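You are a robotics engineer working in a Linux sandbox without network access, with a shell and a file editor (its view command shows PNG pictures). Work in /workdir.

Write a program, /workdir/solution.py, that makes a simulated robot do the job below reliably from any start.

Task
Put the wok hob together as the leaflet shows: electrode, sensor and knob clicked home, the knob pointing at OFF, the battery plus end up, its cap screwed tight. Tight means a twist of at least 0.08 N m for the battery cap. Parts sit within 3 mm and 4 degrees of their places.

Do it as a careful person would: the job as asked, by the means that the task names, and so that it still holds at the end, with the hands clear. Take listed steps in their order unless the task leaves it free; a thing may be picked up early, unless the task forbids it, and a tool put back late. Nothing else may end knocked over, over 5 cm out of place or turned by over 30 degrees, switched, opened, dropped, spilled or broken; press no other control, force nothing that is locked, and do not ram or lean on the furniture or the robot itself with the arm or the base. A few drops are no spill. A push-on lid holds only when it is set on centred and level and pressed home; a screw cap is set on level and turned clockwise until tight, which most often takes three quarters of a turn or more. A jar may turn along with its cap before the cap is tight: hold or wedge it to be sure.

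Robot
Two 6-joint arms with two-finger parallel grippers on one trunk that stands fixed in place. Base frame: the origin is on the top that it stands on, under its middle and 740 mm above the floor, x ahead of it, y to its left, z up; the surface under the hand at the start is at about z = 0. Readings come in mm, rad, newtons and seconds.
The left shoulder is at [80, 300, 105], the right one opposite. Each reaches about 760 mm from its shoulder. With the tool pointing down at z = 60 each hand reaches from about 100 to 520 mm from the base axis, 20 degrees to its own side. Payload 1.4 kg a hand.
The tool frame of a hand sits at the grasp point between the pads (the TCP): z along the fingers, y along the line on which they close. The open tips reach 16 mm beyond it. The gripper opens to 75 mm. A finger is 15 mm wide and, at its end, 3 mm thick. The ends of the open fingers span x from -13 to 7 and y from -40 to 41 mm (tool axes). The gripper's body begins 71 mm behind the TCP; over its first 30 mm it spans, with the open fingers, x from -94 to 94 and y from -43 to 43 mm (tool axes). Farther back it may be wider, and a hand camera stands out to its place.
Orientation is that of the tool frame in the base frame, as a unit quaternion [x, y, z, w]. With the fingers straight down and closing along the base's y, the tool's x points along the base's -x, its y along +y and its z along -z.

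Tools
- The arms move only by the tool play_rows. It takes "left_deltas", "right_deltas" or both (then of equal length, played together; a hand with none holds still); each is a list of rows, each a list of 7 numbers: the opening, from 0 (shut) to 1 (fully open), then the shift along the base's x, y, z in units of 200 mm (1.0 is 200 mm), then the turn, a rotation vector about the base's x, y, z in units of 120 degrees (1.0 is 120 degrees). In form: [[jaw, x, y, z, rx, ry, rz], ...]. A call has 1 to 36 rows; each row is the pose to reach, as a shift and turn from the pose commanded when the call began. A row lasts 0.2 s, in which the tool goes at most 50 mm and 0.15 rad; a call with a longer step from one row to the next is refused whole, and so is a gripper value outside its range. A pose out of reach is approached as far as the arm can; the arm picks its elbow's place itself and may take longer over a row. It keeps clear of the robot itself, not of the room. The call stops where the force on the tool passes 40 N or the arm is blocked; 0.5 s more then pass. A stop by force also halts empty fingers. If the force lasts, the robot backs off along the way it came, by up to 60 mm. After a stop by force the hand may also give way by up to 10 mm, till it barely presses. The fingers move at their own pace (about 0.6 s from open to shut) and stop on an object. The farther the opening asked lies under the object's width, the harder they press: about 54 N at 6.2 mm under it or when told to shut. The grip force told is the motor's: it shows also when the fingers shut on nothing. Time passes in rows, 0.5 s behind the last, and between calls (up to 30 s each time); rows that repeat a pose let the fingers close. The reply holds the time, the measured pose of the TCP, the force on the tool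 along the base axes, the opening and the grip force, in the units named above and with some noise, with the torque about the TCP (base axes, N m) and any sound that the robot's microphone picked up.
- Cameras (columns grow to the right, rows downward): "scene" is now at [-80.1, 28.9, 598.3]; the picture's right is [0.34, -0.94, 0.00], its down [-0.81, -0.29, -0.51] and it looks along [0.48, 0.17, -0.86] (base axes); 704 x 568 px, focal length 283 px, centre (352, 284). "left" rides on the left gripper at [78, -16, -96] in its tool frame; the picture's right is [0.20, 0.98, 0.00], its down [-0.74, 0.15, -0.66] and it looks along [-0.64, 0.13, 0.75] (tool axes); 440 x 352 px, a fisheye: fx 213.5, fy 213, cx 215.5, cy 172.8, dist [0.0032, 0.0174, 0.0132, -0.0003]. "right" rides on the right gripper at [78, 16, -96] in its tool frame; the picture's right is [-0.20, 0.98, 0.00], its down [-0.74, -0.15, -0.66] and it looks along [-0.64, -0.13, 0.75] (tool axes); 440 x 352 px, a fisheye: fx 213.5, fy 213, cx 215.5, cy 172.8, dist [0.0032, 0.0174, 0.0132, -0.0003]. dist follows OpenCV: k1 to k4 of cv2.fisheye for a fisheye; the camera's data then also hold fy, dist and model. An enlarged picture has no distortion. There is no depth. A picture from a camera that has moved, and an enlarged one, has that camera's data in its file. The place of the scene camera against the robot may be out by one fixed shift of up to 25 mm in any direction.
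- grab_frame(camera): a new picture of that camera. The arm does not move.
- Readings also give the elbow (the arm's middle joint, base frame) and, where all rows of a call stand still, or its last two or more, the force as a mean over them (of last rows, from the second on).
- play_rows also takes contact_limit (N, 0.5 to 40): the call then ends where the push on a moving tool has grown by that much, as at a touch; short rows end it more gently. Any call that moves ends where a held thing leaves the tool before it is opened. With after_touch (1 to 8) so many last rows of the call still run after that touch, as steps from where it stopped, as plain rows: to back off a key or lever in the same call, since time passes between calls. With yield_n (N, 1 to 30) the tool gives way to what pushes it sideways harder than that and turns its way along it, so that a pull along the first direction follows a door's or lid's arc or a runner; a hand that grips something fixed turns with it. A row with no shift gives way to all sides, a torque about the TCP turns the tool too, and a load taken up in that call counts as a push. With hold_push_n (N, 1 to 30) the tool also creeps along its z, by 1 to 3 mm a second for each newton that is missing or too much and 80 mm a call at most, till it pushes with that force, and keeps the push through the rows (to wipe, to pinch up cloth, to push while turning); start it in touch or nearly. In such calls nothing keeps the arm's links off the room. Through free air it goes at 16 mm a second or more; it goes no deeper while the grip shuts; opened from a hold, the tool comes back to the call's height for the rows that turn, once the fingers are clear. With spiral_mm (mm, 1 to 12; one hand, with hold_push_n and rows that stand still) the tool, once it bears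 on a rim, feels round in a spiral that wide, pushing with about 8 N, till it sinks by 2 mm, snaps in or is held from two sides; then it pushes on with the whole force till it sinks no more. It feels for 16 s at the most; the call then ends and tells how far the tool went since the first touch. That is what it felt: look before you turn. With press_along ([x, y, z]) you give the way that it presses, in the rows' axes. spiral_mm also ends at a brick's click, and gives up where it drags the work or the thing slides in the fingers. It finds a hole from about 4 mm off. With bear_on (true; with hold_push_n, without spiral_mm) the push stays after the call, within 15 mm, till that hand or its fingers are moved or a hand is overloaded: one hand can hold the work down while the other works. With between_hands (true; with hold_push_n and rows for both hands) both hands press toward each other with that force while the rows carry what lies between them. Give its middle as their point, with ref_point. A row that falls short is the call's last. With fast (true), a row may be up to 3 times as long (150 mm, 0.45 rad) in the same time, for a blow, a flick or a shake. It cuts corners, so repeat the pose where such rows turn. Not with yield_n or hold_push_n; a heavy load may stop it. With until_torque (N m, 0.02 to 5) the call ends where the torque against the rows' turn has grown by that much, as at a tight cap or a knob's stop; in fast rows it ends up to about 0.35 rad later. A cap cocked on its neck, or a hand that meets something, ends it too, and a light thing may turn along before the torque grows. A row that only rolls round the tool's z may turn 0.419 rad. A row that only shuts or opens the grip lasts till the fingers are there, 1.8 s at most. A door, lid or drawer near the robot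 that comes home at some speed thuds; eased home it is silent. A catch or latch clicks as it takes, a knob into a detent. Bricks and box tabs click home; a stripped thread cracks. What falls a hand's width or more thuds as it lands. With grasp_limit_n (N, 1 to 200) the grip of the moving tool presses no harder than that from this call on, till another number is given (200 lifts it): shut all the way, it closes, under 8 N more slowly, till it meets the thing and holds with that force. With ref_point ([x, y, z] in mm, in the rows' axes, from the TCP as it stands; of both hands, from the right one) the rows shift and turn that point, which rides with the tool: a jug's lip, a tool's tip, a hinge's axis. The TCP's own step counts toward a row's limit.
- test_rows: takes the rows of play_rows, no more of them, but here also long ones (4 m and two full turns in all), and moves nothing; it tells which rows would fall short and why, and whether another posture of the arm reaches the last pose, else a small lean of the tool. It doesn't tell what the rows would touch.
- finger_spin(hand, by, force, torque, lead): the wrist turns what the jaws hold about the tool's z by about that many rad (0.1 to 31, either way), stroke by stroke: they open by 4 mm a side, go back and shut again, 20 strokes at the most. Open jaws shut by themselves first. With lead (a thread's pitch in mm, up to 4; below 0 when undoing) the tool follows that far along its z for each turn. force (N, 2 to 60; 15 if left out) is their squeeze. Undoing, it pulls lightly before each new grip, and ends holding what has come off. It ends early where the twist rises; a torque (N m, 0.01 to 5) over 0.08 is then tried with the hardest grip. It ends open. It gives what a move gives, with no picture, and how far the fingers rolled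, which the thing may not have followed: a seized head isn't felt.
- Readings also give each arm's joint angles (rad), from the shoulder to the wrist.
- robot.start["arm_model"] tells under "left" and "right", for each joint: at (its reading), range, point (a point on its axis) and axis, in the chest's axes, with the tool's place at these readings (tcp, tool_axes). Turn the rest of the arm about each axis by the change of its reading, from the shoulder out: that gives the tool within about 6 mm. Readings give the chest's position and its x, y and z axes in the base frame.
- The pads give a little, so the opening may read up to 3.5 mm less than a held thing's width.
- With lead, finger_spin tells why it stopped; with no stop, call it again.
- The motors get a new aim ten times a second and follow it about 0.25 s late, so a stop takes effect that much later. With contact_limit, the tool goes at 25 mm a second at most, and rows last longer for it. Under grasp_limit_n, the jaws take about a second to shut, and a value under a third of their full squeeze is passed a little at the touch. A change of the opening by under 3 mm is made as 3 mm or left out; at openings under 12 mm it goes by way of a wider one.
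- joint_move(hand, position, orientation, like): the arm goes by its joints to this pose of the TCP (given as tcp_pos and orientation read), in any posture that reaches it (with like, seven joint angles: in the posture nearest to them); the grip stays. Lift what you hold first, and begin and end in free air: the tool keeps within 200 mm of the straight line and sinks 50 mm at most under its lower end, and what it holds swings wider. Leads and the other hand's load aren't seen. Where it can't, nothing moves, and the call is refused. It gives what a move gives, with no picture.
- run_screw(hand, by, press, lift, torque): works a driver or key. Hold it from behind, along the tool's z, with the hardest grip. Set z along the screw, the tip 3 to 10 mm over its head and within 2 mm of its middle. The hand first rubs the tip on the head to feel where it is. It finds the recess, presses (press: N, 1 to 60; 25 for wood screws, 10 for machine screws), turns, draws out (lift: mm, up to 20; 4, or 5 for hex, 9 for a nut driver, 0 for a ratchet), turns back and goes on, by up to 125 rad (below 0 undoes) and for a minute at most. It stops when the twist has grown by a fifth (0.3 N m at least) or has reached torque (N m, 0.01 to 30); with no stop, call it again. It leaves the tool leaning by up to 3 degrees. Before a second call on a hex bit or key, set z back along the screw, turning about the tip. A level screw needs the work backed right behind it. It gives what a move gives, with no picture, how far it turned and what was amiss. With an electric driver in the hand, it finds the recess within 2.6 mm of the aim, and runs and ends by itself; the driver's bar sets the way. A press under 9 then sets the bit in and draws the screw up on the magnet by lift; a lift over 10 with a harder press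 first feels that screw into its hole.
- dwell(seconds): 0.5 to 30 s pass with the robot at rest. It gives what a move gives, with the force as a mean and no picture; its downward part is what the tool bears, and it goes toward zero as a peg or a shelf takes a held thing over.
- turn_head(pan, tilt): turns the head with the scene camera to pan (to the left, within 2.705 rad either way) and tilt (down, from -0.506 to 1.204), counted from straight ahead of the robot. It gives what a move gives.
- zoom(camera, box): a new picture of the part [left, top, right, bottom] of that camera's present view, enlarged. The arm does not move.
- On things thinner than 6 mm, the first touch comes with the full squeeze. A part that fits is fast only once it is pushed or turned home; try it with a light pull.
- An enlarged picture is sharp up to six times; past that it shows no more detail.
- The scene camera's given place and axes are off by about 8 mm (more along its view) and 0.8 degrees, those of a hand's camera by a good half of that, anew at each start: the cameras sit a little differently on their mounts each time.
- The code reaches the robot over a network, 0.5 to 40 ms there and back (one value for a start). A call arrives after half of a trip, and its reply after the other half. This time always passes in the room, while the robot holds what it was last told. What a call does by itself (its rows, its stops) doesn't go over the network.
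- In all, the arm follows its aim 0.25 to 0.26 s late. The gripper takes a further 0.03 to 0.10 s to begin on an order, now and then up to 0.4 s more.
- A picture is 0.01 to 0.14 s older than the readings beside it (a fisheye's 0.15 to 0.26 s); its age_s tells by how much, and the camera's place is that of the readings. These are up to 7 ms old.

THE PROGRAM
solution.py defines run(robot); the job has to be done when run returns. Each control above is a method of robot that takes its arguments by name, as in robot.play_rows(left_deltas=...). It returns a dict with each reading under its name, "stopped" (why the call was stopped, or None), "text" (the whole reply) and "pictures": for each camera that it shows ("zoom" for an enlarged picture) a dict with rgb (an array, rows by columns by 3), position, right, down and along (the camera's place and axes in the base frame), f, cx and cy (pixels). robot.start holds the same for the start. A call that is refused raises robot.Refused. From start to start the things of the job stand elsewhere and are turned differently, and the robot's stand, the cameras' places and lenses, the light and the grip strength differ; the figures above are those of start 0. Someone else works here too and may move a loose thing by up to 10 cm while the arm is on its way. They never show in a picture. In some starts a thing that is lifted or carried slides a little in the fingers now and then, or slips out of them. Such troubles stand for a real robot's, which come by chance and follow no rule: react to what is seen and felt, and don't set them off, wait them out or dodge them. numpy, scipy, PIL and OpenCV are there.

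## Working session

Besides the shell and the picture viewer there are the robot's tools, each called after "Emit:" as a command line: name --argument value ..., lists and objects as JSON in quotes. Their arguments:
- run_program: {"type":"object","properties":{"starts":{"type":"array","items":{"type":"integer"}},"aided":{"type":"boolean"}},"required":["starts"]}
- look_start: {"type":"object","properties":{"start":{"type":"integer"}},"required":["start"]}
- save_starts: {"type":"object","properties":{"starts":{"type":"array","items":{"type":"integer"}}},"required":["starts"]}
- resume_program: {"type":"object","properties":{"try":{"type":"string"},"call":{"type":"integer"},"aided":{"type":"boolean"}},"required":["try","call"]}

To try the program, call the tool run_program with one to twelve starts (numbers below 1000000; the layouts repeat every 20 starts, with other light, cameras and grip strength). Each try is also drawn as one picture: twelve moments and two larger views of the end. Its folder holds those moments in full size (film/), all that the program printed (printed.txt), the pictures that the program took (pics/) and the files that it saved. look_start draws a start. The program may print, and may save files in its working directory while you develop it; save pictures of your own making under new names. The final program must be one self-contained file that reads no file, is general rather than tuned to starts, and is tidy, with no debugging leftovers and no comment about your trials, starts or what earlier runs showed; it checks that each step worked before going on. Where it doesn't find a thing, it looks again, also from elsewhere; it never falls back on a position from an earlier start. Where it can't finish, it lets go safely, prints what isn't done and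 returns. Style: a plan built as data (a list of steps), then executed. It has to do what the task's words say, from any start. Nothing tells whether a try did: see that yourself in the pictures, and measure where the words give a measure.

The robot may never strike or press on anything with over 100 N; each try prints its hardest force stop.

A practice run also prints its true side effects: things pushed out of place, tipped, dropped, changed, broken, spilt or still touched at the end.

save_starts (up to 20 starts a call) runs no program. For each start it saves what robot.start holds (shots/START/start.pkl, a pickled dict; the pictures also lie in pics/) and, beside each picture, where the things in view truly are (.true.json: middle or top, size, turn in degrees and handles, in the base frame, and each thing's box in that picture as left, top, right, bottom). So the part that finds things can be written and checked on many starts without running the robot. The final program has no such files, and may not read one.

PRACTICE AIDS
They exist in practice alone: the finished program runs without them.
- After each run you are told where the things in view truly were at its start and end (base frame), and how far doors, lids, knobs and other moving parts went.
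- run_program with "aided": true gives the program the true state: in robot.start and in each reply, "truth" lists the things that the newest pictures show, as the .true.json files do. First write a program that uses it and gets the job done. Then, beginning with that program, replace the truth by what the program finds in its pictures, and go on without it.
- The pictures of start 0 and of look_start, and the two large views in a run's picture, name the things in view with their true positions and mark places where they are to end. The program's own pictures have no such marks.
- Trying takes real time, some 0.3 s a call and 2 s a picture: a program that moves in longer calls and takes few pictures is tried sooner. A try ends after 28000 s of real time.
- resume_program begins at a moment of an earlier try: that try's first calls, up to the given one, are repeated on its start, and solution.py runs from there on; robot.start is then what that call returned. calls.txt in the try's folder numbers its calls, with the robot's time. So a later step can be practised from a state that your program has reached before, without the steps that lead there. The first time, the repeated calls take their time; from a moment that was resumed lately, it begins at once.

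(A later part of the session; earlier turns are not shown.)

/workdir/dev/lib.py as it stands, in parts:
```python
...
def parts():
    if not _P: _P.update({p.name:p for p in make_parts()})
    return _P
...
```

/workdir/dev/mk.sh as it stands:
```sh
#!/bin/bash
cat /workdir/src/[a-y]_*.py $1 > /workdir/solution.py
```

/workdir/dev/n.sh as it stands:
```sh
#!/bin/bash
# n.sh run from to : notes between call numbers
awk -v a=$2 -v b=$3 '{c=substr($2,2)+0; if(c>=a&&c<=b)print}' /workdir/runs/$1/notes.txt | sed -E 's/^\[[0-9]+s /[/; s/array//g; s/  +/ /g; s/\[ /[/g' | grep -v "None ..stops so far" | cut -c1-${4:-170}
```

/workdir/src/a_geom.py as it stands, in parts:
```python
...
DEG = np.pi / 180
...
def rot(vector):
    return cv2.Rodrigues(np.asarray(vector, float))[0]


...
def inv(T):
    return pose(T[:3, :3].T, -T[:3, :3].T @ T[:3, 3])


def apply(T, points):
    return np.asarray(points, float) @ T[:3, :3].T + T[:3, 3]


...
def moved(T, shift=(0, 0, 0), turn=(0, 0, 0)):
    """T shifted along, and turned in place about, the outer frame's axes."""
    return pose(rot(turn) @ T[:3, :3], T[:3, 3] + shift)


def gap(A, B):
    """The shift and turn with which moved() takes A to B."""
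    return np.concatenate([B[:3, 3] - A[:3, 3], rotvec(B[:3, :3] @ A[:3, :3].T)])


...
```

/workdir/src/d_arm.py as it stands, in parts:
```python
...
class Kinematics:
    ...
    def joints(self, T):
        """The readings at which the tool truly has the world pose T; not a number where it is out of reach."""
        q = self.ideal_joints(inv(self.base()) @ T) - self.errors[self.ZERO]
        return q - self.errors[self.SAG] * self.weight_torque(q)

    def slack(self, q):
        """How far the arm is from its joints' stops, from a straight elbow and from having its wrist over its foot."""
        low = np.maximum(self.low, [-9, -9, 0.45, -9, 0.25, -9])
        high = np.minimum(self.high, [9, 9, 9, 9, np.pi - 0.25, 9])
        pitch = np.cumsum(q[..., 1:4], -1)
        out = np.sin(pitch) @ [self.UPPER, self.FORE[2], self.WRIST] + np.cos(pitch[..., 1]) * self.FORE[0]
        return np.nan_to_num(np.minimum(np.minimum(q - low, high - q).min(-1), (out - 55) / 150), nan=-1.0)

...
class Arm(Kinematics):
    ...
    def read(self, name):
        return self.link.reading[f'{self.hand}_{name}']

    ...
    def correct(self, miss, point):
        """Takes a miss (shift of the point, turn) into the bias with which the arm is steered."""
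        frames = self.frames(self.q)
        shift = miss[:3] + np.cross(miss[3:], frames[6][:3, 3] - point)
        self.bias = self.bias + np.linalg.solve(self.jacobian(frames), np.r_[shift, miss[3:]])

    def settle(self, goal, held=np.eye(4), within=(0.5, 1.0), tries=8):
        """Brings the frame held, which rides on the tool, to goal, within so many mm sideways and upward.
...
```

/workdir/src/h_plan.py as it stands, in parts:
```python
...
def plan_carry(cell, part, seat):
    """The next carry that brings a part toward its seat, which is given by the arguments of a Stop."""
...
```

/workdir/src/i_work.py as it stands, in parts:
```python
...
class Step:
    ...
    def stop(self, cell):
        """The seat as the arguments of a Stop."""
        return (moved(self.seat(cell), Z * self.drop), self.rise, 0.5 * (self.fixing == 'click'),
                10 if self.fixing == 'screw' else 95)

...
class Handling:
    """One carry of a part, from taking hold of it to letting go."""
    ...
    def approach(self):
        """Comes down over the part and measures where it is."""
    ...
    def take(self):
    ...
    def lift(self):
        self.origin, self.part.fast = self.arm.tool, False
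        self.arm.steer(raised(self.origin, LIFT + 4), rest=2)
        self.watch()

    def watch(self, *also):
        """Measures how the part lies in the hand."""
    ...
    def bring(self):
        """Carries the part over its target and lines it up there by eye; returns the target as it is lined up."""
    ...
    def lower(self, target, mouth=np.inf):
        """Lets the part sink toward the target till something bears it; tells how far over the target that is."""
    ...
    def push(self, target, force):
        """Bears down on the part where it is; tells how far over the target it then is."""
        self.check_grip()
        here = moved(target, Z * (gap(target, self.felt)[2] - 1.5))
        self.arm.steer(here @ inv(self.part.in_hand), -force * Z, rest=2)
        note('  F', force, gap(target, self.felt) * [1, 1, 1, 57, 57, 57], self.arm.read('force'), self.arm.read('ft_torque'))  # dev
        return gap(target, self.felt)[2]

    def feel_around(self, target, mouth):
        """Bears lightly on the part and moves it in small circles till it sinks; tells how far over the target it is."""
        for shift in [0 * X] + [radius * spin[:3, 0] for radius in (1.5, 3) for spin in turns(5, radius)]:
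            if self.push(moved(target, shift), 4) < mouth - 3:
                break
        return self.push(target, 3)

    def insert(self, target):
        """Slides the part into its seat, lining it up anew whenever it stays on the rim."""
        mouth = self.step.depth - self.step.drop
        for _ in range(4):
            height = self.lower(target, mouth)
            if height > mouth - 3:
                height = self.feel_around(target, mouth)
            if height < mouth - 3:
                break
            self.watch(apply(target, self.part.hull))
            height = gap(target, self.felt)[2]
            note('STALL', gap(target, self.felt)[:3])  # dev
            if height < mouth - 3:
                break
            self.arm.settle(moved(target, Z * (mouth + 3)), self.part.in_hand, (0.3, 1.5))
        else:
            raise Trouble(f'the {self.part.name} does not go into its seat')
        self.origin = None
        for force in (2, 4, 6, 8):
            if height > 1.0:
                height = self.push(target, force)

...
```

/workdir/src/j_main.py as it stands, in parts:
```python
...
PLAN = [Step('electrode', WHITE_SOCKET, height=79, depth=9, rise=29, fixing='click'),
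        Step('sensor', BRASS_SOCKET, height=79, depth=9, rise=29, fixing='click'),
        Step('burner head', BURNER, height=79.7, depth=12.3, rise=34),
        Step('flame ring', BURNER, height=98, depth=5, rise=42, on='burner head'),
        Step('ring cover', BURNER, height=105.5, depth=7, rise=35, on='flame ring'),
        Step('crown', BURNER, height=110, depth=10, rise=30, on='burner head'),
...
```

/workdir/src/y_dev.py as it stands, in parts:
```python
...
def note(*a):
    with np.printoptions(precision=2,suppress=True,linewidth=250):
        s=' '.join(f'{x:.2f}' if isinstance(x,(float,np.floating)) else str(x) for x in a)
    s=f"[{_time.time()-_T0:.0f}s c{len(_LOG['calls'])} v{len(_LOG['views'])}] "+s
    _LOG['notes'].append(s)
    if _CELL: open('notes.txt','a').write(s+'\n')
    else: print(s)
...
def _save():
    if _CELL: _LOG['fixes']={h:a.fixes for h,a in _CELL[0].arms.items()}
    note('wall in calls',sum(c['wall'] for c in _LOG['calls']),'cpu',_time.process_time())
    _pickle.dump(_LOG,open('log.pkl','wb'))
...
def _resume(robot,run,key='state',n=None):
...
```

```bash
cd /workdir; sed -n 275,284p src/d_arm.py; sed -n 1,50p src/e_cell.py; cat src/b_shapes.py
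```

```text
                break
            self.correct(0.6 * miss * min(1, 10 / norm(miss[:3])), goal[:3, 3])
        note('settle', _ + 1, miss[:3], miss[3:] / DEG)  # dev
        return miss[:3]

    def grip(self, opening):
        self.jaw = float(np.clip(opening, 0, FULL_OPENING))
        self.play([self.aim] * 2)


# ---------------------------------------------------------------- the work cell: moving about and looking

class Link:
    """Passes calls to the robot and keeps its latest readings."""

    def __init__(self, robot):
        self.robot, self.reading, self.heard = robot, robot.start, []

    def call(self, name, **arguments):
        try:
            reply = getattr(self.robot, name)(**arguments)
        except self.robot.Refused as refusal:
            raise Trouble(f'{name} was refused: {refusal}') from None
        if 'left_tcp_pos' in reply:
            self.reading = reply
        self.heard += re.findall('snap|click|pop', ' '.join(re.findall('heard.*', reply['text'])))
        return reply


PARKED = np.array([-0.25, -0.6, 1.75, 0.6, np.pi / 2, 0])
POSTURE_NOISE = np.diag(np.repeat([0.35, 0.08 * DEG], 3) ** 2)


class Cell:
    """The two arms, the three cameras and what stands between them."""

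    def __init__(self, robot):
        self.link = Link(robot)
        self.arms = {hand: Arm(self.link, hand, robot.start) for hand in ('left', 'right')}
        self.lenses = {name: View(picture, name) for name, picture in robot.start['pictures'].items()}
        self.parts = {part.name: part for part in make_parts()}
        self.wood = {name: np.zeros((0, 3)) for name in self.lenses}
        self.hob = WORLD
        self.setbacks = []      # tool poses at which something went wrong

    def other(self, arm):
        return next(a for a in self.arms.values() if a is not arm)

    def fixtures(self):
        return [(BOARD, WORLD), (HOB, self.hob)]

    def pieces(self, but=()):
        return [(p.solids, p.T) for p in self.parts.values() if p.T is not None and p not in but]

    def things(self, but=()):
        return self.fixtures() + self.pieces(but)

    def feet(self):
        """What the robot stands on: the arms' plates and the foot of the head's mast."""
        return [([box((-38, 38), (-102, 102), (0, 20), 'black', pose(p=arm.foot)), tube(0, 62, 0, 20, 'black', (20, 0))],
# ---------------------------------------------------------------- the hob, its parts and the gripper
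# The world frame is the hob's: on the table under the middle of the case, x toward its back, y to the left.

WORLD = np.eye(4)
BURNER, SPINDLE, WELL = (35.25, 0), (-100, -75), (-100, 75)
WHITE_SOCKET, BRASS_SOCKET = (-10.8, 44.05), (-10.8, -44.05)


def tube(inner, outer, low, high, paint, at=(0, 0), bevel=0.0):
    top = [(outer, high - bevel), (outer - bevel, high)] if bevel else [(outer, high)]
    top += [(inner + bevel, high), (inner, high - bevel)] if bevel and inner else [(inner, high)]
    return Lathe([(inner, low), (outer, low), *top], paint, at)


def ring(inner, outer, high, paint, bevel=0.6):
    top = tube(inner, outer, 0, high, paint, bevel=bevel).outline[2:]
    return Lathe([(inner, 0), (outer - bevel, 0), (outer, bevel), *top], paint)


HOB = [box((-138, 138), (-125, 125), (26.2, 72), 'cream'),
       tube(0, 83.2, 72, 78, 'steel', BURNER, 3.2),
       tube(15.4, 23, 78, 92, 'steel', BURNER, 0.6),
       tube(3.7, 8, 78, 88, 'white', WHITE_SOCKET, 0.6),
       tube(4.7, 8, 78, 88, 'brass', BRASS_SOCKET, 0.6),
       tube(0, 4, 72, 94, 'brass', SPINDLE, 1),
       tube(7.7, 10.75, 72, 83, 'black', WELL, 0.6)]
BOARD = [box((-154.7, 155), (-400, 400), (0, 11.7), 'wood'), box((-143, -107), (-385, -235), (12, 26), 'wood')]
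UNDER_BOARD = [box((-154.7, 155), (-400, 400), (-60, 12), None)]
HOLDER_HOLES = ((-125, -255, 17), (-125, -310, 17), (-125, -365, 12))
KEEP_CLEAR = [box((225, 600), (-900, 900), (0, 290), None), box((340, 600), (-1200, 1200), (0, 900), None),
              box((-150, 170), (-640, -400), (0, 82), None), box((-110, 130), (-620, -415), (0, 120), None),
              box((-115, 170), (455, 640), (0, 45), None), box((-250, 400), (630, 1100), (0, 90), None)]

ELECTRODE = [Lathe([(0, 0), (2.5, 0), (3.5, 1), (3.5, 9), (6.2, 9), (6.2, 25), (4, 29), (0, 29)], 'white'),
             tube(0, 1.2, 29, 35, 'steel', bevel=0.7)]
SENSOR = [Lathe([(0, 0), (3.5, 0), (4.5, 1), (4.5, 9), (6.5, 9), (6.5, 22), (0, 22)], 'brass'),
          Lathe([(0, 22), (3, 22), (3, 31), (1, 37), (0, 37)], 'copper')]
BURNER_HEAD = [Lathe([(0, 0), (13.5, 0), (15, 1.5), (15, 13.3), (48, 13.3), (48, 18.3), (34.2, 18.3), (34.2, 20.3),
                      (32, 22.5), (0, 22.5)], 'steel'), tube(10.4, 16, 22.5, 39.8, 'steel')]
FLAME_RING = [ring(35, 48.1, 14.1, 'brass')]
RING_COVER = [Lathe([(30, 0), (33.5, 0), (34.4, 0.9), (34.4, 6.8), (50, 6.8), (50, 13.9), (49.6, 14.4), (30.5, 14.4),
                     (30, 13.9)], 'black')]
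CROWN = [Lathe([(0, 0), (8.5, 0), (10, 1.5), (10, 10), (19, 10), (19, 21.4), (18.4, 22), (13, 22), (12.4, 21.4),
                (12.4, 13.7), (0, 13.7)], 'brass')]
CROWN_COVER = [Lathe([(0, 0), (10.5, 0), (12, 1.5), (12, 7), (21, 7), (21, 14), (17, 16), (0, 16)], 'black')]
COLLAR = [ring(4.5, 24, 8.9, 'red')]
BATTERY = [tube(0, 7, 0, 37, 'green'), tube(6.9, 7, 37, 49.3, 'copper'), tube(0, 6.9, 37, 49.3, 'green'),
           tube(0, 2.7, 49.3, 50.5, 'steel')]
KNOB = [Lathe([(0, 0), (18.4, 0), (19, 0.6), (19, 11.7), (16, 15.1), (0, 15.1)], 'black'),
        rounded_box((-16.5, 16.5), (-5.55, 5.55), (8, 26.7), 'black', 2.15), box((0, 15.15), (-2.6, 2.6), (22, 26.95), 'white')]
CAP = [Lathe([(11.2, 0), (14.4, 0), (15.1, 0.7), (15.1, 21.8), (11.2, 21.8)], 'black'), tube(0, 15, 21.8, 25.1, 'black', bevel=1)]
WOK_STAND = [tube(85, 93, 0, 13.5, 'black')] + [
    box(radii, (-3.15, 3.15), heights, 'black', pose(rot(Z * angle * DEG)))
    for angle in (45, 135, 225, 315) for radii, heights in (((86, 93.4), (13.5, 61.8)), ((40.2, 93.4), (61.8, 73.7)))]

# A finger's cross-sections along the tool's z: z, span in x, span in y from the pad outward.
FINGER_SECTIONS = ((15.7, (-6.5, 5), (0, 2)), (-15, (-34, 5), (0, 6.5)), (-30, (-50, 5), (1, 13)),
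                   (-53, (-90, 5), (3, 23.5)), (-68, (-92, 5), (3, 23.5)))
FINGER = [Block([(x, y, z) for z, xs, ys in pair for x in xs for y in ys], 'black')
          for pair in zip(FINGER_SECTIONS, FINGER_SECTIONS[1:])]
PALM = [box((-94, 7), (-48, 48), (-97, -66), 'black'), tube(0, 31, -195, -97, 'black', (-44, 0))]
CAMERA_CASE = box((-14, 14), (-14, 14), (-29, -1), 'black')
PAD = np.array([-0.5, 0, 10.0])     # the middle of a fingertip's pad in the tool's frame
FULL_OPENING = 75.0


def finger_poses(opening):
    return pose(p=Y * opening / 2), pose(np.diag([1, -1, 1]), -Y * opening / 2)
```

```bash
cd /workdir/dev; ./n.sh 020_start3 170 215 170; echo; ./n.sh 020_start3 360 390 170
```

```text
[c170 v28] measure battery cap [25, 26, 27] 0.79 [61. 39. 40.] [77.2 45.4 47. ] x [0.4 0.58 -0.25] [-0.03 -0.32 0. ] cam [0.57 -0.44 0.12]
[c170 v28] true (([-100., 74., 99.]), 162.0, 0, [86.0, 112.0]) [-100.2 74.69 98.7 ] 0.43
[c173 v28] settle 3 [-0. -0.05 0.31] [0.01 0.05 0.02]
[c174 v28] h 11.59 12.59 [-0.24 0.58] [0.05 0.12 0.04] [1.7, 0.3, 1.4]
[c175 v28] h 10.09 12.15 [-0.28 0.08] [0.05 0.13 -0.02] [0.3, -0.9, 0.4]
[c176 v28] h 8.59 10.95 [-0.45 0.42] [0.04 0.14 -0.02] [-1.3, -0.2, 1.1]
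[c177 v28] h 7.09 9.64 [-1.19 -0.02] [0.09 0.24 -0.09] [-0.2, 0.2, 1.2]
[c178 v28] h 5.59 9.27 [-0.67 0.49] [-0.01 0.13 -0.01] [0.5, 0.4, 1.5]
[c179 v28] h 4.09 9.22 [-0.7 0.54] [0.04 0.25 -0. ] [4.7, -0.9, 6.9]
[c180 v28] F 4 [0.58 0.06 9.48 -0.08 -0.17 0.07] [-0.2, -0.8, 3.4] [0.04, 0.01, 0.04]
[c181 v28] F 4 [0.58 0.06 9.48 -0.08 -0.17 0.07] [0.8, 0.6, 2.9] [0.04, -0.01, 0.0]
[c182 v28] F 4 [0.36 -0.35 9.48 -0.07 -0.17 0.04] [1.0, 0.3, 4.3] [0.05, -0.01, 0.02]
[c183 v28] F 4 [0.27 -0.47 9.48 -0.06 -0.17 0.01] [0.5, -0.4, 5.1] [0.07, 0.05, -0.01]
[c184 v28] F 4 [0.58 -0.81 9.36 -0.12 -0.28 0.15] [1.5, -0.6, 5.0] [0.01, 0.03, 0.01]
[c185 v28] F 4 [0.61 -0.7 9.35 -0.34 -0.31 0.16] [1.2, -1.4, 5.0] [0.07, 0.0, 0.03]
[c186 v28] F 4 [0.64 -0.58 9.4 -0.34 -0.32 0.19] [0.6, -2.0, 4.7] [0.04, -0.04, 0.05]
[c187 v28] F 4 [0.22 -0.51 9.36 -0.33 -0.19 0.19] [-0.5, -0.5, 2.9] [0.03, -0.05, 0.07]
[c188 v28] F 4 [1.39 -0.26 9.36 -0.31 -0.19 0.17] [1.8, -1.2, 4.2] [0.03, -0.05, 0.0]
[c189 v28] F 4 [0.95 -0.63 9.61 -0.19 -0.22 -0.11] [1.2, -1.0, 4.4] [-0.01, -0.04, 0.0]
[c190 v28] F 4 [-0.13 0.23 9.51 -0.23 -0.28 -0.12] [1.6, -1.8, 4.4] [-0.06, -0.07, -0.04]
[c191 v28] F 4 [-0.05 0.72 9.47 -0.2 -0.29 -0.23] [1.9, -1.0, 4.3] [-0.02, -0.07, -0.02]
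[c192 v28] F 4 [-0.33 0.69 9.58 -0.06 -0.3 -0.37] [2.2, 0.8, 3.8] [0.0, -0.08, -0.03]
[c193 v28] F 4 [-0.24 0.6 9.22 0.06 -0.3 -0.44] [0.8, 0.2, 2.2] [0.01, -0.07, 0.02]
[c194 v28] F 4 [-0.37 0.97 9.27 -0. -0.2 -0.2 ] [-0.1, 1.0, 2.5] [0.01, -0.04, -0.05]
[c195 v28] F 4 [-1.17 1.25 9.3 0.19 -0.03 -0.06] [-1.2, 0.9, 2.1] [0.02, -0.08, -0.05]
[c196 v28] F 4 [-1.17 1.2 9.18 0.27 0.12 -0.07] [0.0, 1.7, 4.1] [-0.05, -0.09, -0.02]
[c197 v28] F 4 [-1.07 1. 9.27 0.5 0.37 -0.02] [-1.5, 1.1, 3.9] [-0.03, -0.06, -0.04]
[c198 v28] F 4 [-1.07 0.94 9.26 0.65 0.68 -0.03] [-1.3, 1.8, 3.7] [0.02, -0.07, -0.03]
[c199 v28] F 4 [-2.13 0.52 9.23 0.81 0.69 0.32] [0.6, 0.4, 5.1] [0.03, 0.0, -0.05]
[c200 v28] F 4 [-1.59 1. 9.38 0.75 0.68 0.45] [-1.0, -0.3, 3.7] [0.08, -0.02, 0.02]
[c201 v28] F 4 [-1.64 1.05 9.5 0.81 1.01 0.07] [-1.0, -0.8, 4.1] [0.09, 0.04, 0.02]
[c202 v28] F 4 [-1.66 0.58 9.36 0.9 1.16 -0.05] [-0.6, 1.2, 4.9] [0.08, 0.05, 0.02]
[c203 v28] F 4 [-1.62 -0.2 9.32 0.75 1.19 0.06] [-1.7, 0.1, 4.1] [0.08, 0.01, 0.04]
[c204 v28] F 4 [-1.49 -0.13 9.38 0.75 1.17 0.11] [-1.5, -0.8, 3.8] [0.11, 0.01, -0.01]
[c205 v28] F 4 [-1.31 -0.19 9.34 0.61 1.19 0.12] [-0.6, -0.3, 5.4] [0.09, 0.01, 0.02]
[c206 v28] F 4 [-1.16 -0.3 9.43 0.11 1.08 0.21] [0.6, -0.5, 5.4] [0.1, 0.02, 0.04]
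[c207 v28] F 4 [1.95 -1.34 9.39 -0.18 0.5 0.04] [2.4, -1.3, 4.8] [0.08, 0.05, 0.01]
[c208 v28] F 4 [2.46 -0.98 9.36 -0.36 0.08 0.06] [0.5, -0.6, 6.2] [0.08, 0.05, 0.04]
[c209 v28] F 4 [2.6 -0.83 9.39 -0.58 -0.49 0.2 ] [-1.7, 0.7, 3.1] [0.09, 0.08, 0.08]
[c210 v28] F 4 [2.28 -1.27 9.61 -0.69 -0.83 0.04] [1.7, 0.2, 5.0] [0.06, 0.08, 0.03]
[c211 v28] F 4 [2.31 -0.09 9.63 -0.84 -1.13 -0.11] [2.2, -0.4, 5.7] [0.05, 0.05, 0.01]
[c212 v28] F 4 [2. -0.21 9.55 -0.6 -1.34 -0.18] [1.7, 0.0, 5.7] [0.04, -0.02, -0.02]
[c213 v28] F 4 [1.74 -0.39 9.42 -0.57 -1.43 -0.18] [1.4, -1.1, 4.7] [0.09, -0.02, -0.03]
[c214 v28] F 4 [1.22 -0.54 9.41 -0.17 -1.51 -0.36] [0.3, -0.4, 2.3] [0.02, -0.01, -0.05]
[c215 v28] F 4 [0.53 0.92 9.16 -0.15 -1.41 -0.23] [-1.4, 1.4, 3.0] [0.04, -0.08, -0.04]

[c360 v40] measure battery cap [37, 38, 39] 0.82 [63. 47. 37.] [74.2 52.6 44.6] x [-0.43 -0.37 -0.1 ] [0.17 0.29 0. ] cam [0.17 -0.31 -0.03]
[c360 v40] true (([-101., 74., 99.]), 162.0, 0, [86.0, 112.0]) [-100.59 74.55 98.79] 0.51
[c363 v40] settle 3 [0.08 0.23 -0.15] [0.01 -0.02 -0.02]
[c364 v40] h 12.05 12.07 [-0.27 0.37] [0.04 0.06 -0.02] [0.8, -0.3, -0.6]
[c365 v40] h 10.55 10.24 [0.37 0.16] [0.02 -0.02 -0.01] [0.5, -1.1, 1.0]
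[c366 v40] h 9.05 9.64 [0.24 0.16] [0.03 -0. 0.03] [1.1, 0.0, 2.3]
[c367 v40] h 7.55 9.46 [0.19 0. ] [0.04 0.06 0.01] [2.3, -0.6, 2.8]
[c368 v40] h 6.05 9.40 [0.02 -0.4 ] [0.04 0.06 -0.11] [3.0, -1.4, 5.0]
[c369 v40] h 4.55 9.36 [-0.1 -0.56] [0.06 0.05 -0.16] [-0.2, -0.7, 5.1]
[c370 v40] h 3.05 9.02 [0.25 0.23] [0.04 0.07 0.01] [1.1, -0.1, 6.9]
[c371 v40] F 4 [-0.54 -0.31 9. 0.03 -0.45 -0.11] [-1.5, 1.1, 4.7] [0.03, 0.01, -0.01]
[c372 v40] F 4 [-0.22 0.4 8.95 0.02 -0.44 -0.01] [-0.9, 1.5, 4.6] [0.01, 0.0, 0.04]
[c373 v40] F 4 [-0.25 -0.01 9.07 0.06 -0.37 -0.12] [-1.4, 0.4, 5.0] [0.04, -0.04, 0.02]
[c374 v40] F 4 [-0.34 -0.61 9.21 0.07 -0.37 0.07] [-1.5, 0.9, 4.5] [0.05, 0.01, 0.03]
[c375 v40] F 4 [-0.14 -0.34 9.32 -0.19 -0.03 -0.22] [-1.9, 0.4, 4.7] [0.04, -0.03, 0.05]
[c376 v40] F 4 [0.91 -0.05 9.43 -0.18 0.02 -0.23] [-0.5, 0.4, 5.3] [0.07, 0.02, 0.03]
[c377 v40] F 4 [0.71 -0.6 9.55 -0.1 -0.03 -0.33] [0.5, -0.5, 5.5] [0.03, -0.01, -0.03]
[c378 v40] F 4 [0.79 -0.53 9.37 -0.1 -0.06 -0.32] [1.2, -0.4, 6.1] [-0.01, 0.03, -0.04]
[c379 v40] F 4 [0.86 -0.15 9.54 -0.23 -0.34 -0.22] [1.7, -0.8, 6.0] [0.02, -0.01, 0.0]
[c380 v40] F 4 [0.92 0.84 9.49 -0.32 -0.45 0.03] [1.3, -0.8, 5.3] [0.02, -0.03, -0.01]
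[c381 v40] F 4 [0.77 0.36 9.5 -0.33 -0.46 0.04] [2.0, -1.3, 6.4] [0.02, -0.07, -0.02]
[c382 v40] F 4 [0.46 0.01 9.32 -0.08 -0.66 -0.12] [-1.0, 0.2, 4.5] [0.02, -0.11, -0.01]
[c383 v40] F 4 [0.46 -0.05 9.33 -0.08 -0.66 -0.13] [0.2, 1.2, 5.7] [0.04, -0.05, 0.01]
[c384 v40] F 4 [-0.62 0.81 9.17 0.08 -0.69 -0.15] [-1.0, 1.4, 4.9] [0.08, -0.09, -0.01]
[c385 v40] F 4 [-0.46 1.01 9.22 0.34 -0.14 -0.07] [-1.5, 0.8, 5.3] [-0.01, -0.11, -0.04]
[c386 v40] F 4 [-0.46 1.19 9.09 0.38 0.03 -0.02] [-1.6, 1.5, 4.2] [0.01, -0.1, -0.02]
[c387 v40] F 4 [-0.66 0.7 9.14 0.46 0.12 -0.05] [-2.1, 1.1, 5.7] [0.01, -0.11, -0.04]
[c388 v40] F 4 [-1.7 0.31 9.46 0.65 0.54 -0.02] [-1.8, 0.1, 4.5] [0.04, -0.08, -0.02]
[c389 v40] F 4 [-1.4 0.67 9.4 0.62 0.57 0.1 ] [-1.7, 1.2, 4.2] [0.05, -0.07, -0.02]
[c390 v40] F 4 [-1.37 0.66 9.28 0.66 0.66 0.11] [-2.5, 2.0, 5.1] [0.07, -0.04, -0.01]
```

```bash
cd /workdir/dev; cat sub.py; cat > e13.py <<'EOF'


def run(robot):
    y=robot.start['time']
    run,n,name=('018_start3',756,'battery cap') if y>300 else ('018_start10',66,'electrode')
    c,S=_resume(robot,run,'states',n)
    try:
        step=[s for s in PLAN if s.part==name][0]; part=c.parts[name]
        h=Handling(c,step,plan_carry(c,part,step.stop(c))); arm=h.arm
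        h.approach(); h.take(); h.lift(); target=h.bring(); mouth=step.depth
        for i in range(12):
            off=[.8,1.4,2][i%3]*rot(Z*i*2.4)[:,0]
            arm.settle(moved(target,Z*(mouth+3)),part.in_hand,(.3,1.5)); h.watch(apply(target,part.hull))
            arm.settle(moved(target,off+Z*(mouth+3)),part.in_hand,(.3,1.5))
            t=moved(target,off); z=h.lower(t,mouth); n0=len(_LOG['calls']); z1=None
            if z>mouth-3:
                z1=h.feel_around(t,mouth)
            note('RESULT',i,off,z,z1,len(_LOG['calls'])-n0,gap(target,h.felt)[:2])
            arm.bias=arm.bias*0
            arm.settle(moved(h.felt,Z*(mouth+5-gap(target,h.felt)[2])),part.in_hand,(2,2))
    finally: _save()
EOF
python - <<'EOF'
p='/workdir/src/i_work.py'; s=open(p).read()
a=s.index('    def feel_around'); b=s.index('    def insert')
s=s[:a]+'''    def feel_around(self, target, mouth):
        """Bears lightly on the part and wiggles it along a spiral till it sinks; tells how far over the target it is."""
        for i in range(24):
            spot = moved(target, rot(Z * 3.3 * np.sqrt(i)) @ X * 0.5 * np.sqrt(i), Z * (-1) ** i * 4 * DEG)
            if self.arm.slack(self.arm.joints(spot @ inv(self.part.in_hand))) < 0:
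                continue
            if self.push(spot, 4) < mouth - 3:
                break
            self.arm.correct(np.clip(gap(self.felt, spot), -1.5, 1.5) * [0.4, 0.4, 0, 0.2, 0.2, 0], spot[:3, 3])
        return self.push(target, 3)

'''+s[b:]
open(p,'w').write(s)
EOF
./mk.sh e13.py
```

```text
def sub(f,a,b,n=1):
    f='/workdir/src/'+f if '/' not in f else f
    s=open(f).read(); assert a in s,(f,a); open(f,'w').write(s.replace(a,b,n))
def between(f,a,b,new):
    f='/workdir/src/'+f if '/' not in f else f
    s=open(f).read(); i=s.index(a); j=s.index(b,i+1) if b else len(s); open(f,'w').write(s[:i]+new+s[j:])
```

Emit:
resume_program --try "018_start3" --call 756 --aided true

```text
start 3: the program crashed; ended at 949 s after 269 calls; force stops 0; side effects: hob cell cap is still touched; picture: runs/021_start3/film.png
truly, at the start (base frame, mm): burner head middle [464.0, -75.0, 32.0], turned -90.0 degrees; flame ring middle [464.0, -208.0, 19.0], turned -90.0 degrees; ring cover middle [336.0, -208.0, 19.0], turned -90.0 degrees; inner flame crown middle [338.0, -104.0, 23.0], turned 32.0 degrees; inner flame cover middle [255.0, -58.0, 20.0], turned 57.0 degrees; wok stand middle [422.0, 364.0, 49.0], turned -2.0 degrees; knob collar middle [265.0, 419.0, 17.0], turned 47.0 degrees; hob battery middle [207.0, -232.0, 25.0], turned -142.0 degrees; spark electrode middle [198.0, -96.0, 6.0], turned -170.0 degrees; flame sensor middle [153.0, -180.0, 7.0], turned 142.0 degrees; hob knob middle [285.0, 304.0, 25.0], turned 175.0 degrees; battery cap middle [250.0, 501.0, 25.0], turned -126.0 degrees; orange t-shirt middle [368.0, -378.0, 36.0], its own corners (two of the hem, then the upper outer ends) [[372.0, -457.0, 5.0], [364.0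, -385.0, 5.0], [466.0, -329.0, 5.0], [291.0, -433.0, 5.0]], the middle of its top edge [391.0, -294.0, 9.0], 21% lying open; washing basket middle [377.0, -381.0, 40.0], turned 0.0 degrees; wok hob case middle [372.0, 130.0, 53.0], turned -90.0 degrees; wok hob work board middle [372.0, 130.0, 13.0], turned -90.0 degrees
truly, at the end (base frame, mm): burner head middle [405.0, 131.0, 100.0], turned -76.0 degrees; flame ring middle [404.0, 131.0, 105.0], turned -19.0 degrees; ring cover middle [405.0, 131.0, 113.0], turned -48.0 degrees; inner flame crown middle [404.0, 131.0, 121.0], turned 48.0 degrees; inner flame cover middle [404.0, 130.0, 133.0], turned 98.0 degrees; wok stand middle [422.0, 364.0, 49.0], turned -2.0 degrees; knob collar middle [271.0, 55.0, 77.0], turned -31.0 degrees; hob battery middle [269.0, 205.0, 67.0], turned -105.0 degrees; spark electrode middle [359.0, 174.0, 97.0], turned -147.0 degrees; flame sensor middle [359.0, 86.0, 98.0], turned -33.0 degrees; hob knob middle [271.0, 55.0, 95.0], turned -89.0 degrees; battery cap middle [281.0, 219.0, 252.0], turned 159.0 degrees; wok hob case middle [370.0, 130.0, 53.0], turned -90.0 degrees; wok hob work board middle [372.0, 130.0, 13.0], turned -90.0 degrees; orange t-shirt middle [368.0, -378.0, 36.0], its own corners (two of the hem, then the upper outer ends) [[372.0, -457.0, 5.0], [364.0, -385.0, 5.0], [466.0, -329.0, 5.0], [291.0, -433.0, 5.0]], the middle of its top edge [391.0, -294.0, 9.0], 21% lying open; washing basket middle [377.0, -381.0, 40.0], turned 0.0 degrees
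Traceback (most recent call last):
  File "solution.py", line 2338, in run
    z1=h.feel_around(t,mouth)
  File "solution.py", line 2060, in feel_around
    if self.push(spot, 4) < mouth - 3:
       ~~~~~~~~~^^^^^^^^^
  File "solution.py", line 2050, in push
    self.arm.steer(here @ inv(self.part.in_hand), -force * Z, rest=2)
    ~~~~~~~~~~~~~~^^^^^^^^^^^^^^^^^^^^^^^^^^^^^^^^^^^^^^^^^^^^^^^^^^^
  File "solution.py", line 796, in steer
    raise Trouble(f'the {self.hand} arm is at the end of its reach')
<run_path>.Trouble: the left arm is at the end of its reach
```

```bash
cd /workdir/dev; grep -E "RESULT|true" ../runs/021_start3/notes.txt | cut -c1-170; tail -40 ../runs/021_start3/notes.txt | cut -c1-150
```

```text
[6s c4 v2] true (array([-122.,  371.,   25.]), -126.0, 0, [12.0, 37.0]) [-121.67  371.26   24.86]
[15s c15 v4] true (array([-123.,  370.,   56.]), -126.0, 0, [43.0, 68.0]) [-122.25  370.45   55.89] 2.11
[25s c20 v7] true (array([-98.,  76., 114.]), 163.0, 4, [101.0, 128.0]) [-98.31  76.17 113.55] 3.51
[32s c26 v10] true (array([-99.,  75.,  99.]), 163.0, 0, [86.0, 112.0]) [-99.19  74.98  98.57] 0.31
[38s c33 v13] true (array([-100.,   75.,   99.]), 163.0, 0, [87.0, 112.0]) [-99.89  74.67  99.  ] 0.34
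[44s c39 v16] true (array([-101.,   74.,   99.]), 162.0, 0, [86.0, 111.0]) [-100.88   74.17   98.3 ] 0.22
[71s c57 v16] RESULT 0 [0.8 0.  0. ] 9.54 3.18 3 [-0.11  0.06]
[79s c64 v19] true (array([-100.,   76.,   99.]), 162.0, 1, [87.0, 112.0]) [-99.57  75.83  99.14] 0.93
[172s c98 v19] RESULT 1 [-1.03  0.95  0.  ] 9.27 3.12 20 [0.33 0.23]
[184s c109 v22] true (array([-100.,   74.,   99.]), 162.0, 1, [86.0, 111.0]) [-100.05   74.46   98.2 ] 0.61
[301s c149 v22] RESULT 2 [ 0.17 -1.99  0.  ] 9.22 9.26 25 [-0.13 -1.32]
[309s c158 v25] true (array([-100.,   75.,   99.]), 162.0, 0, [87.0, 112.0]) [-100.21   75.04   98.92] 0.30
[333s c170 v25] RESULT 3 [0.49 0.63 0.  ] 9.44 4.44 3 [-0.32  0.24]
[344s c182 v28] true (array([-101.,   76.,   99.]), 162.0, 0, [87.0, 112.0]) [-100.62   76.4    98.85] 0.06
[386s c203 v28] RESULT 4 [-1.38 -0.24  0.  ] 9.21 2.95 6 [-0.21  0.05]
[432s c217 v31] true (array([-99.,  72.,  98.]), 162.0, 2, [85.0, 112.0]) [-99.13  72.23 100.36] 2.34
[509s c233 v31] RESULT 5 [ 1.69 -1.07  0.  ] 6.66 None 0 [0.32 0.24]
[537s c247 v34] true (array([-100.,   73.,   97.]), 162.0, 2, [83.0, 110.0]) [-99.96  73.7   96.89] 1.99
[425s c217 v31] measure battery cap [28, 29, 30] 0.68 [76. 20. 43.] [100.4  42.4  52.4] x [ 0.46 -0.4   1.68] [2.51 1.29 0.27] cam [-0.07  0.62  0.39]
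[426s c217 v31] measure battery cap [28, 29, 30] 0.71 [58. 29. 50.] [84.4 45.6 55.6] x [ 0.55 -0.01  0.91] [-3.   -1.39  0.33] cam [-0.93  0.1   0.16]
[427s c217 v31] measure battery cap [28, 29, 30] 0.72 [63. 28. 48.] [89.8 42.  54.6] x [ 0.8  -1.22  1.17] [-4.96 -2.53  0.54] cam [-0.38  0.24  0.12]
[428s c217 v31] measure battery cap [28, 29, 30] 0.51 [50. 10. 35.] [89. 40. 50.] x [-1.03  0.77  1.92] [2.62 4.31 0.03] cam [0.21 0.78 0.18]
[428s c217 v31] measure battery cap [28, 29, 30] 0.25 [23. 23. 11.] [107.4  52.2  57.4] x [ 0.44 -0.06  0.54] [ 0.46 -6.66  1.55] cam [-0.55 -0.29  0.
[429s c217 v31] measure battery cap [28, 29, 30] 0.49 [46. 11. 34.] [90.4 38.6 48.2] x [-0.71  0.5   1.92] [ 0.4   2.16 -0.32] cam [0.09 0.68 0.02]
[430s c217 v31] measure battery cap [28, 29, 30] 0.44 [44. 29. 35.] [115.8  58.4  61.8] x [-1.03 -0.41  2.88] [-2.39  1.05  1.01] cam [0.1  0.51 0.15]
[431s c217 v31] measure battery cap [28, 29, 30] 0.45 [45. 20. 34.] [107.4  45.4  59. ] x [ 0.37 -0.93  3.67] [-1.71 -8.87 -1.09] cam [-1.01  0.34  0.
[432s c217 v31] measure battery cap [28, 29, 30] 0.55 [44. 16. 41.] [84.  41.6 51.4] x [ 2.09 -1.45  1.79] [-3.64 -9.56 -0.54] cam [-0.15  0.07 -0.07]
[432s c217 v31] true (array([-99.,  72.,  98.]), 162.0, 2, [85.0, 112.0]) [-99.13  72.23 100.36] 2.34
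[492s c225 v31] settle 8 [ 0.35 -0.07 -0.1 ] [0.14 0.05 0.08]
[494s c226 v31]   h 12.00 13.25 [0.15 0.03] [0.17 0.1  0.09] [4.0, -2.6, -17.6]
[496s c227 v31]   h 10.50 12.68 [ 0.22 -0.08] [0.15 0.08 0.08] [4.5, -2.4, -16.6]
[498s c228 v31]   h 9.00 11.41 [ 0.61 -0.25] [-0.04  0.07  0.15] [2.8, -2.7, -16.4]
[500s c229 v31]   h 7.50 10.62 [ 0.4  -0.56] [0.03 0.09 0.06] [4.2, -2.6, -17.0]
[503s c230 v31]   h 6.00 9.26 [ 0.82 -1.14] [-0.12  0.01  0.04] [2.8, -3.1, -16.1]
[505s c231 v31]   h 4.50 8.72 [ 0.79 -1.08] [-0.24  0.08  0.11] [2.1, -1.9, -16.9]
[507s c232 v31]   h 3.00 7.88 [ 0.9 -1.1] [-0.36  0.09  0.11] [2.1, -2.2, -16.8]
[509s c233 v31]   h 1.50 6.66 [ 1.37 -1.32] [-0.42 -0.05  0.11] [2.0, -1.9, -16.7]
[509s c233 v31] RESULT 5 [ 1.69 -1.07  0.  ] 6.66 None 0 [0.32 0.24]
[517s c236 v31] settle 3 [ 1.64 -0.4   9.84] [-0.45 -1.54  0.14]
[534s c244 v31] settle 8 [-0.49  1.21  0.34] [ 0.54  0.12 -0.12]
[537s c247 v34] measure battery cap [31, 32, 33] 0.80 [67. 42. 41.] [82.8 48.6 48.8] x [-0.43 -0.21 -1.72] [ 0.73  2.1  -0.02] cam [-0.35 -0.74  0.8 ]
[537s c247 v34] true (array([-100.,   73.,   97.]), 162.0, 2, [83.0, 110.0]) [-99.96  73.7   96.89] 1.99
[558s c255 v34] settle 8 [-0.82  1.36 -0.47] [ 0.28  0.27 -0.03]
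[560s c256 v34]   h 12.37 13.80 [-0.83  1.23] [0.33 0.25 0.01] [6.0, -5.3, -19.6]
[562s c257 v34]   h 10.87 13.67 [-1.04  1.1 ] [0.29 0.35 0.  ] [6.5, -3.8, -17.1]
[565s c258 v34]   h 9.37 13.03 [-0.77  0.83] [0.29 0.42 0.11] [1.5, -2.0, -22.4]
[567s c259 v34]   h 7.87 12.90 [-0.76  0.65] [0.25 0.41 0.1 ] [5.1, -4.5, -17.6]
[572s c260 v34]   F 4 [-9.29 14.69 27.71  2.51 -0.48 -0.43] [-0.7, -1.4, -2.3] [-0.08, -0.08, -0.01]
[574s c261 v34]   F 4 [-9.78 21.2  43.61  3.25 -0.71  0.28] [1.0, -1.3, -0.2] [0.01, -0.02, 0.03]
[575s c262 v34]   F 4 [-12.7   18.97  59.46   2.25  -0.37  -0.15] [0.2, 0.3, -1.1] [0.0, -0.01, -0.08]
[577s c263 v34]   F 4 [-12.64  20.66  75.29   2.25  -0.54   0.2 ] [-0.3, -0.7, -0.8] [0.04, -0.05, 0.03]
[579s c264 v34]   F 4 [-11.95  19.89  90.35   1.31  -0.32  -0.45] [-0.7, -0.5, -1.6] [-0.04, 0.0, -0.02]
[580s c265 v34]   F 4 [-11.73  21.33 105.03   1.58  -0.46   0.42] [-0.9, 0.1, -1.6] [0.0, -0.05, -0.01]
[582s c266 v34]   F 4 [-12.3   20.08 119.42   0.82  -0.31  -0.4 ] [-0.8, 0.2, -1.2] [-0.01, 0.05, 0.0]
[584s c267 v34]   F 4 [-12.01  21.59 133.35   1.07  -0.34   0.64] [-0.8, -0.1, -2.1] [0.03, -0.06, 0.02]
[585s c268 v34]   F 4 [ -4.99  18.03 148.37  -0.28  -1.85  -0.24] [-0.6, 0.7, -1.8] [-0.03, 0.02, -0.03]
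[587s c269 v34]   F 4 [ 12.94  12.45 165.84  -1.25  -5.36   0.77] [-1.3, 0.2, -1.6] [0.03, -0.03, 0.01]
[587s c269 v34] wall in calls 559.79 cpu 28.44
```

```bash
cd /workdir/dev; ./mk.sh; ./n.sh 018_start3 606 630 200; echo; ./n.sh 018_start14 542 562 200; echo; for s in 3 10 14; do grep -B3 "knob is not where" ../runs/018_start$s/notes.txt | cut -c1-220; done
```

```text
[c609 v186] settle 5 [0.38 -0.32 -0.13] [0.26 -0.19 0.14]
[c617 v186] settle 8 [0.3 -0.71 4.45] [-0.35 0.07 0.06]
[c621 v186] settle 1 [-0.98 0.08 0.27] [0.08 0.31 -0.16]
[c623 v188] measure battery [186, 187] 0.86 [226. 96.] [266. 102.] x [0.25 -0.7 -0.39] [0.08 -0.1 0.01] cam [-0.69 -0.35 1.17]
[c623 v188] PUT battery [441.89 -43.64 0.99 0. ] (([-165., -362., 25.]), -142.0, 0, [0.0, 51.0])
[c623 v188] TROUBLE the fingers do not get down around the battery
[c623 v188] STATE
[c624 v189] HOB 0.93 [-0. -0.02 0. -0. -0. 0.01]
[c626 v191] battery cost 1.67 [('L', 30, 14, 0.9, '')]
[c629 v193] measure battery [191, 192] 0.71 [217. 2.] [266. 34.] x [0.81 1.36 0.24] [0.35 -0.53 0.09] cam [2.2 -0.28 1.61]
[c629 v193] measure battery [191, 192] 0.70 [216. 3.] [266. 39.] x [2.12 2.83 -0. ] [0.37 -0.56 0.09] cam [2.46 0.13 1.98]
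[c629 v193] true (([-165., -362., 25.]), -142.0, 0, [0.0, 51.0]) [-163.21 -360.86 23.84]

[c544 v175] settle 3 [-0.2 -0.16 -0.2 ] [0.09 0.11 0.08]
[c552 v175] settle 8 [0.24 -0.16 2.5 ] [0.04 -0.17 -0.05]
[c556 v175] settle 1 [0.03 -0.53 3.64] [-0.05 0.05 0.03]
[c558 v177] measure battery [175, 176] 0.91 [241. 15.] [257. 15.] x [-0.21 0.27 0.4 ] [-0.06 -0.13 0.01] cam [-0.34 -0.66 -0.52]
[c558 v177] PUT battery [456.33 -41.54 1.32 0. ] (([-202., -369., 25.]), -67.0, 0, [0.0, 51.0])
[c558 v177] TROUBLE the fingers do not get down around the battery
[c558 v177] STATE
[c559 v178] HOB 0.67 [0.06 -0.04 0. -0. -0. 0.01]
[c561 v180] battery cost 1.76 [('L', 38, 14, 0.9, '')]

[912s c684 v206] measure knob [204, 205] 0.01 [0. 1.] [147.   36.8] x [ 0.19  0.3  -0.08] [ 0.03 -0.01 -0.14] cam [-0.05 -0.    0.02]
[912s c684 v206] measure knob [204, 205] 0.02 [5. 0.] [188.   54.2] x [ 0.26 -0.46 -0.16] [0.03 0.1  0.8 ] cam [-0.47 -0.12  0.  ]
[912s c684 v206] true (array([-92., 252.,  25.]), 175.0, 0, [12.0, 39.0]) [-87.01 173.92  25.55]
[912s c684 v206] TROUBLE the knob is not where it was
[1150s c809 v233] measure knob [231, 232] 0.22 [35.  0.] [149.2   0. ] x [ 1.22  2.55 -2.06] [-7.4   2.77 -1.61] cam [-0.49  0.91 -1.74]
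[1151s c809 v233] measure knob [231, 232] 0.32 [45.  0.] [131.4   0. ] x [ 3.09  4.97 -2.78] [ 2.51 -0.48  1.24] cam [-0.62  0.74 -3.69]
[1151s c809 v233] true (array([-168.,  157.,   20.]), -88.0, 27, [-1.0, 41.0]) [-167.73  153.55   20.05]
[1151s c809 v233] TROUBLE the knob is not where it was
[836s c683 v210] measure knob [208, 209] 0.00 [0. 0.] [192.8   0. ] x [0. 0. 0.] [0. 0. 0.] cam [0. 0. 0.]
[837s c683 v210] measure knob [208, 209] 0.00 [0. 0.] [188.2   0. ] x [0. 0. 0.] [0. 0. 0.] cam [0. 0. 0.]
[837s c683 v210] true (array([-247.,   49.,   13.]), 121.0, 0, [0.0, 27.0]) [-234.92  -47.41   15.13]
[837s c683 v210] TROUBLE the knob is not where it was
```

```bash
cd /workdir/dev; cat calls.py | head -30; python calls.py 018_start3 604 618 'hob battery' | cut -c1-200; python calls.py 018_start5 803 812 'hob knob' | cut -c1-200; ./n.sh 018_start5 800 812 150
```

```text
from lib import *
import sys,lib
L=load(sys.argv[1]); name=sys.argv[4] if len(sys.argv)>4 else ''
for i in range(int(sys.argv[2])-1,int(sys.argv[3])):
    c=L['calls'][i]
    if c['name']!='play_rows': continue
    h=[k for k in c['kw']][0].split('_')[0]; r=c['r']; rows=np.array(c['kw'][h+'_deltas'])
    t=[t for t in r.get('truth') or [] if lib._NAMES.get(t['name'])==name]
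    print(i+1,h[0],len(rows),(rows[-1]*[75,200,200,200,120,120,120]).round().astype(int).tolist(),r[h+'_tcp_pos'],r[h+'_force'],r[h+'_opening'],t and (t[0]['centre'],t[0]['tilt']),r['stopped'] or '')
605 l 2 [26, -2, -1, -16, -1, 0, 0] [196.0, -235.7, 74.1] [2.0, -8.4, 1.6] 25.8 [] 
606 l 1 [26, -1, 0, 2, 0, 0, 0] [194.8, -235.7, 73.8] [0.2, -0.6, -0.4] 25.8 [] 
607 l 1 [26, -1, 0, 2, 0, 0, 0] [192.7, -236.4, 79.0] [3.2, -9.8, 2.7] 25.8 [] 
608 l 1 [26, 1, 0, -1, 0, 0, 0] [192.8, -234.9, 78.2] [1.6, -4.1, 1.4] 25.8 [] 
609 l 1 [26, 0, -1, 0, 0, 0, 0] [193.2, -235.5, 77.6] [0.7, -3.6, 2.1] 25.8 [] 
610 l 2 [26, 0, 0, -14, 0, 0, 0] [193.3, -236.1, 66.7] [-1.5, 1.0, 0.6] 25.8 [] 
611 l 1 [26, 0, 0, -2, 0, 0, 0] [194.2, -234.4, 62.8] [-1.1, 3.2, -1.2] 25.8 [] 
612 l 1 [26, 0, -1, 0, 0, 0, 0] [192.7, -235.3, 64.0] [-0.5, 2.4, -1.4] 25.8 [] 
613 l 1 [26, 0, 0, 0, 0, 0, 0] [192.4, -235.5, 64.5] [1.5, -6.5, 0.8] 25.8 [] 
614 l 1 [26, 1, 0, -1, 0, 0, 0] [193.1, -236.0, 65.5] [-0.5, 4.8, -1.2] 25.8 [] 
615 l 1 [26, 0, 0, -1, 0, 0, 0] [193.6, -237.0, 65.0] [-1.4, 1.3, -0.5] 25.8 [] 
616 l 1 [26, 0, 1, -1, 0, 0, 0] [193.8, -236.8, 63.9] [0.5, -1.6, 0.1] 25.8 [] 
617 l 1 [26, 0, 0, 0, 0, 0, 0] [193.1, -235.4, 58.9] [-1.8, 5.2, -0.5] 25.8 [] 
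618 l 1 [26, 0, 0, -2, 0, 0, 0] [194.5, -235.0, 58.2] [2.5, -6.5, 1.9] 25.8 [] 
803 l 3 [0, -5, 4, -5, 1, 2, 0] [277.6, 75.0, 112.6] [-0.3, -1.8, 18.8] 10.1 [] 
804 l 3 [0, -5, 4, -5, 1, 2, 0] [276.8, 75.9, 112.0] [-0.7, -0.4, 20.7] 10.1 [] 
805 l 3 [0, -5, 4, -5, 1, 2, 0] [276.1, 77.2, 108.4] [-0.8, -0.3, 22.5] 10.1 [] 
806 l 4 [0, -6, 5, -8, 1, 2, 0] [275.7, 77.2, 108.3] [1.1, -1.4, 28.9] 10.1 [] 
807 l 3 [0, -5, 4, -4, 1, 2, 0] [275.8, 77.6, 108.1] [-0.1, -1.1, 30.5] 10.1 [] 
808 l 3 [0, -5, 4, -4, 1, 2, 0] [275.6, 77.9, 108.0] [-0.2, 0.0, 34.0] 10.1 [] 
809 l 3 [0, -5, 4, -3, 1, 2, 0] [276.0, 78.7, 108.2] [0.7, -1.2, 37.6] 10.1 [] 
810 l 12 [0, 57, -47, 60, -15, -18, 0] [278.4, 73.3, 112.8] [-2.6, 1.0, 1.5] 10.1 [] 
811 l 4 [0, 9, -7, 15, -3, -3, 0] [277.9, 72.3, 112.9] [-2.4, 1.9, -4.9] 10.1 [] 
812 l 2 [0, -9, 6, -12, 2, 3, 1] [277.8, 72.8, 112.7] [0.9, -1.7, 1.7] 10.1 [] 
[c800 v235] F 9 [0.07 1.51 1.93 0.55 -0.4 0.9 ] [-0.6, -1.2, 10.5] [-0.12, -0.32, 0.17]
[c801 v235] F 12 [0.02 1.88 2.46 0.46 -0.57 0.83] [0.1, -1.5, 12.7] [-0.05, -0.17, 0.15]
[c802 v235] F 15 [0.11 2.27 2.67 0.57 -0.54 0.79] [-1.0, 0.0, 15.6] [-0.09, -0.29, 0.16]
[c803 v235] F 18 [0.2 2.91 3.02 0.54 -0.58 0.85] [-0.3, -1.8, 18.8] [-0.07, -0.26, 0.21]
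[c804 v235] F 21 [-0.47 3.7 2.74 0.72 -0.6 0.8 ] [-0.7, -0.4, 20.7] [-0.16, -0.24, 0.14]
[c805 v235] F 24 [-1.22 5.51 -0.92 1.44 -0.05 0.77] [-0.8, -0.3, 22.5] [-0.19, -0.49, 0.25]
[c806 v235] F 27 [-1.41 5.53 -0.41 1.43 -0.22 0.72] [1.1, -1.4, 28.9] [-0.19, -0.33, 0.26]
[c807 v235] F 30 [-1.22 5.9 -0.26 1.51 -0.24 0.76] [-0.1, -1.1, 30.5] [-0.29, -0.47, 0.24]
[c808 v235] F 33 [-1.05 6.19 0.13 1.48 -0.44 0.77] [-0.2, 0.0, 34.0] [-0.17, -0.31, 0.31]
[c809 v235] F 36 [-0.52 7.03 0.69 1.53 -0.44 0.91] [0.7, -1.2, 37.6] [-0.19, -0.45, 0.34]
[c810 v235] F 2 [0.03 0.97 0.95 -0.2 -0.1 0.79] [-2.6, 1.0, 1.5] [-0.05, -0.23, 0.26]
[c811 v235] F -4 [-0.99 0.05 0.19 -0.25 -0.03 0.69] [-2.4, 1.9, -4.9] [0.05, -0.26, 0.23]
```

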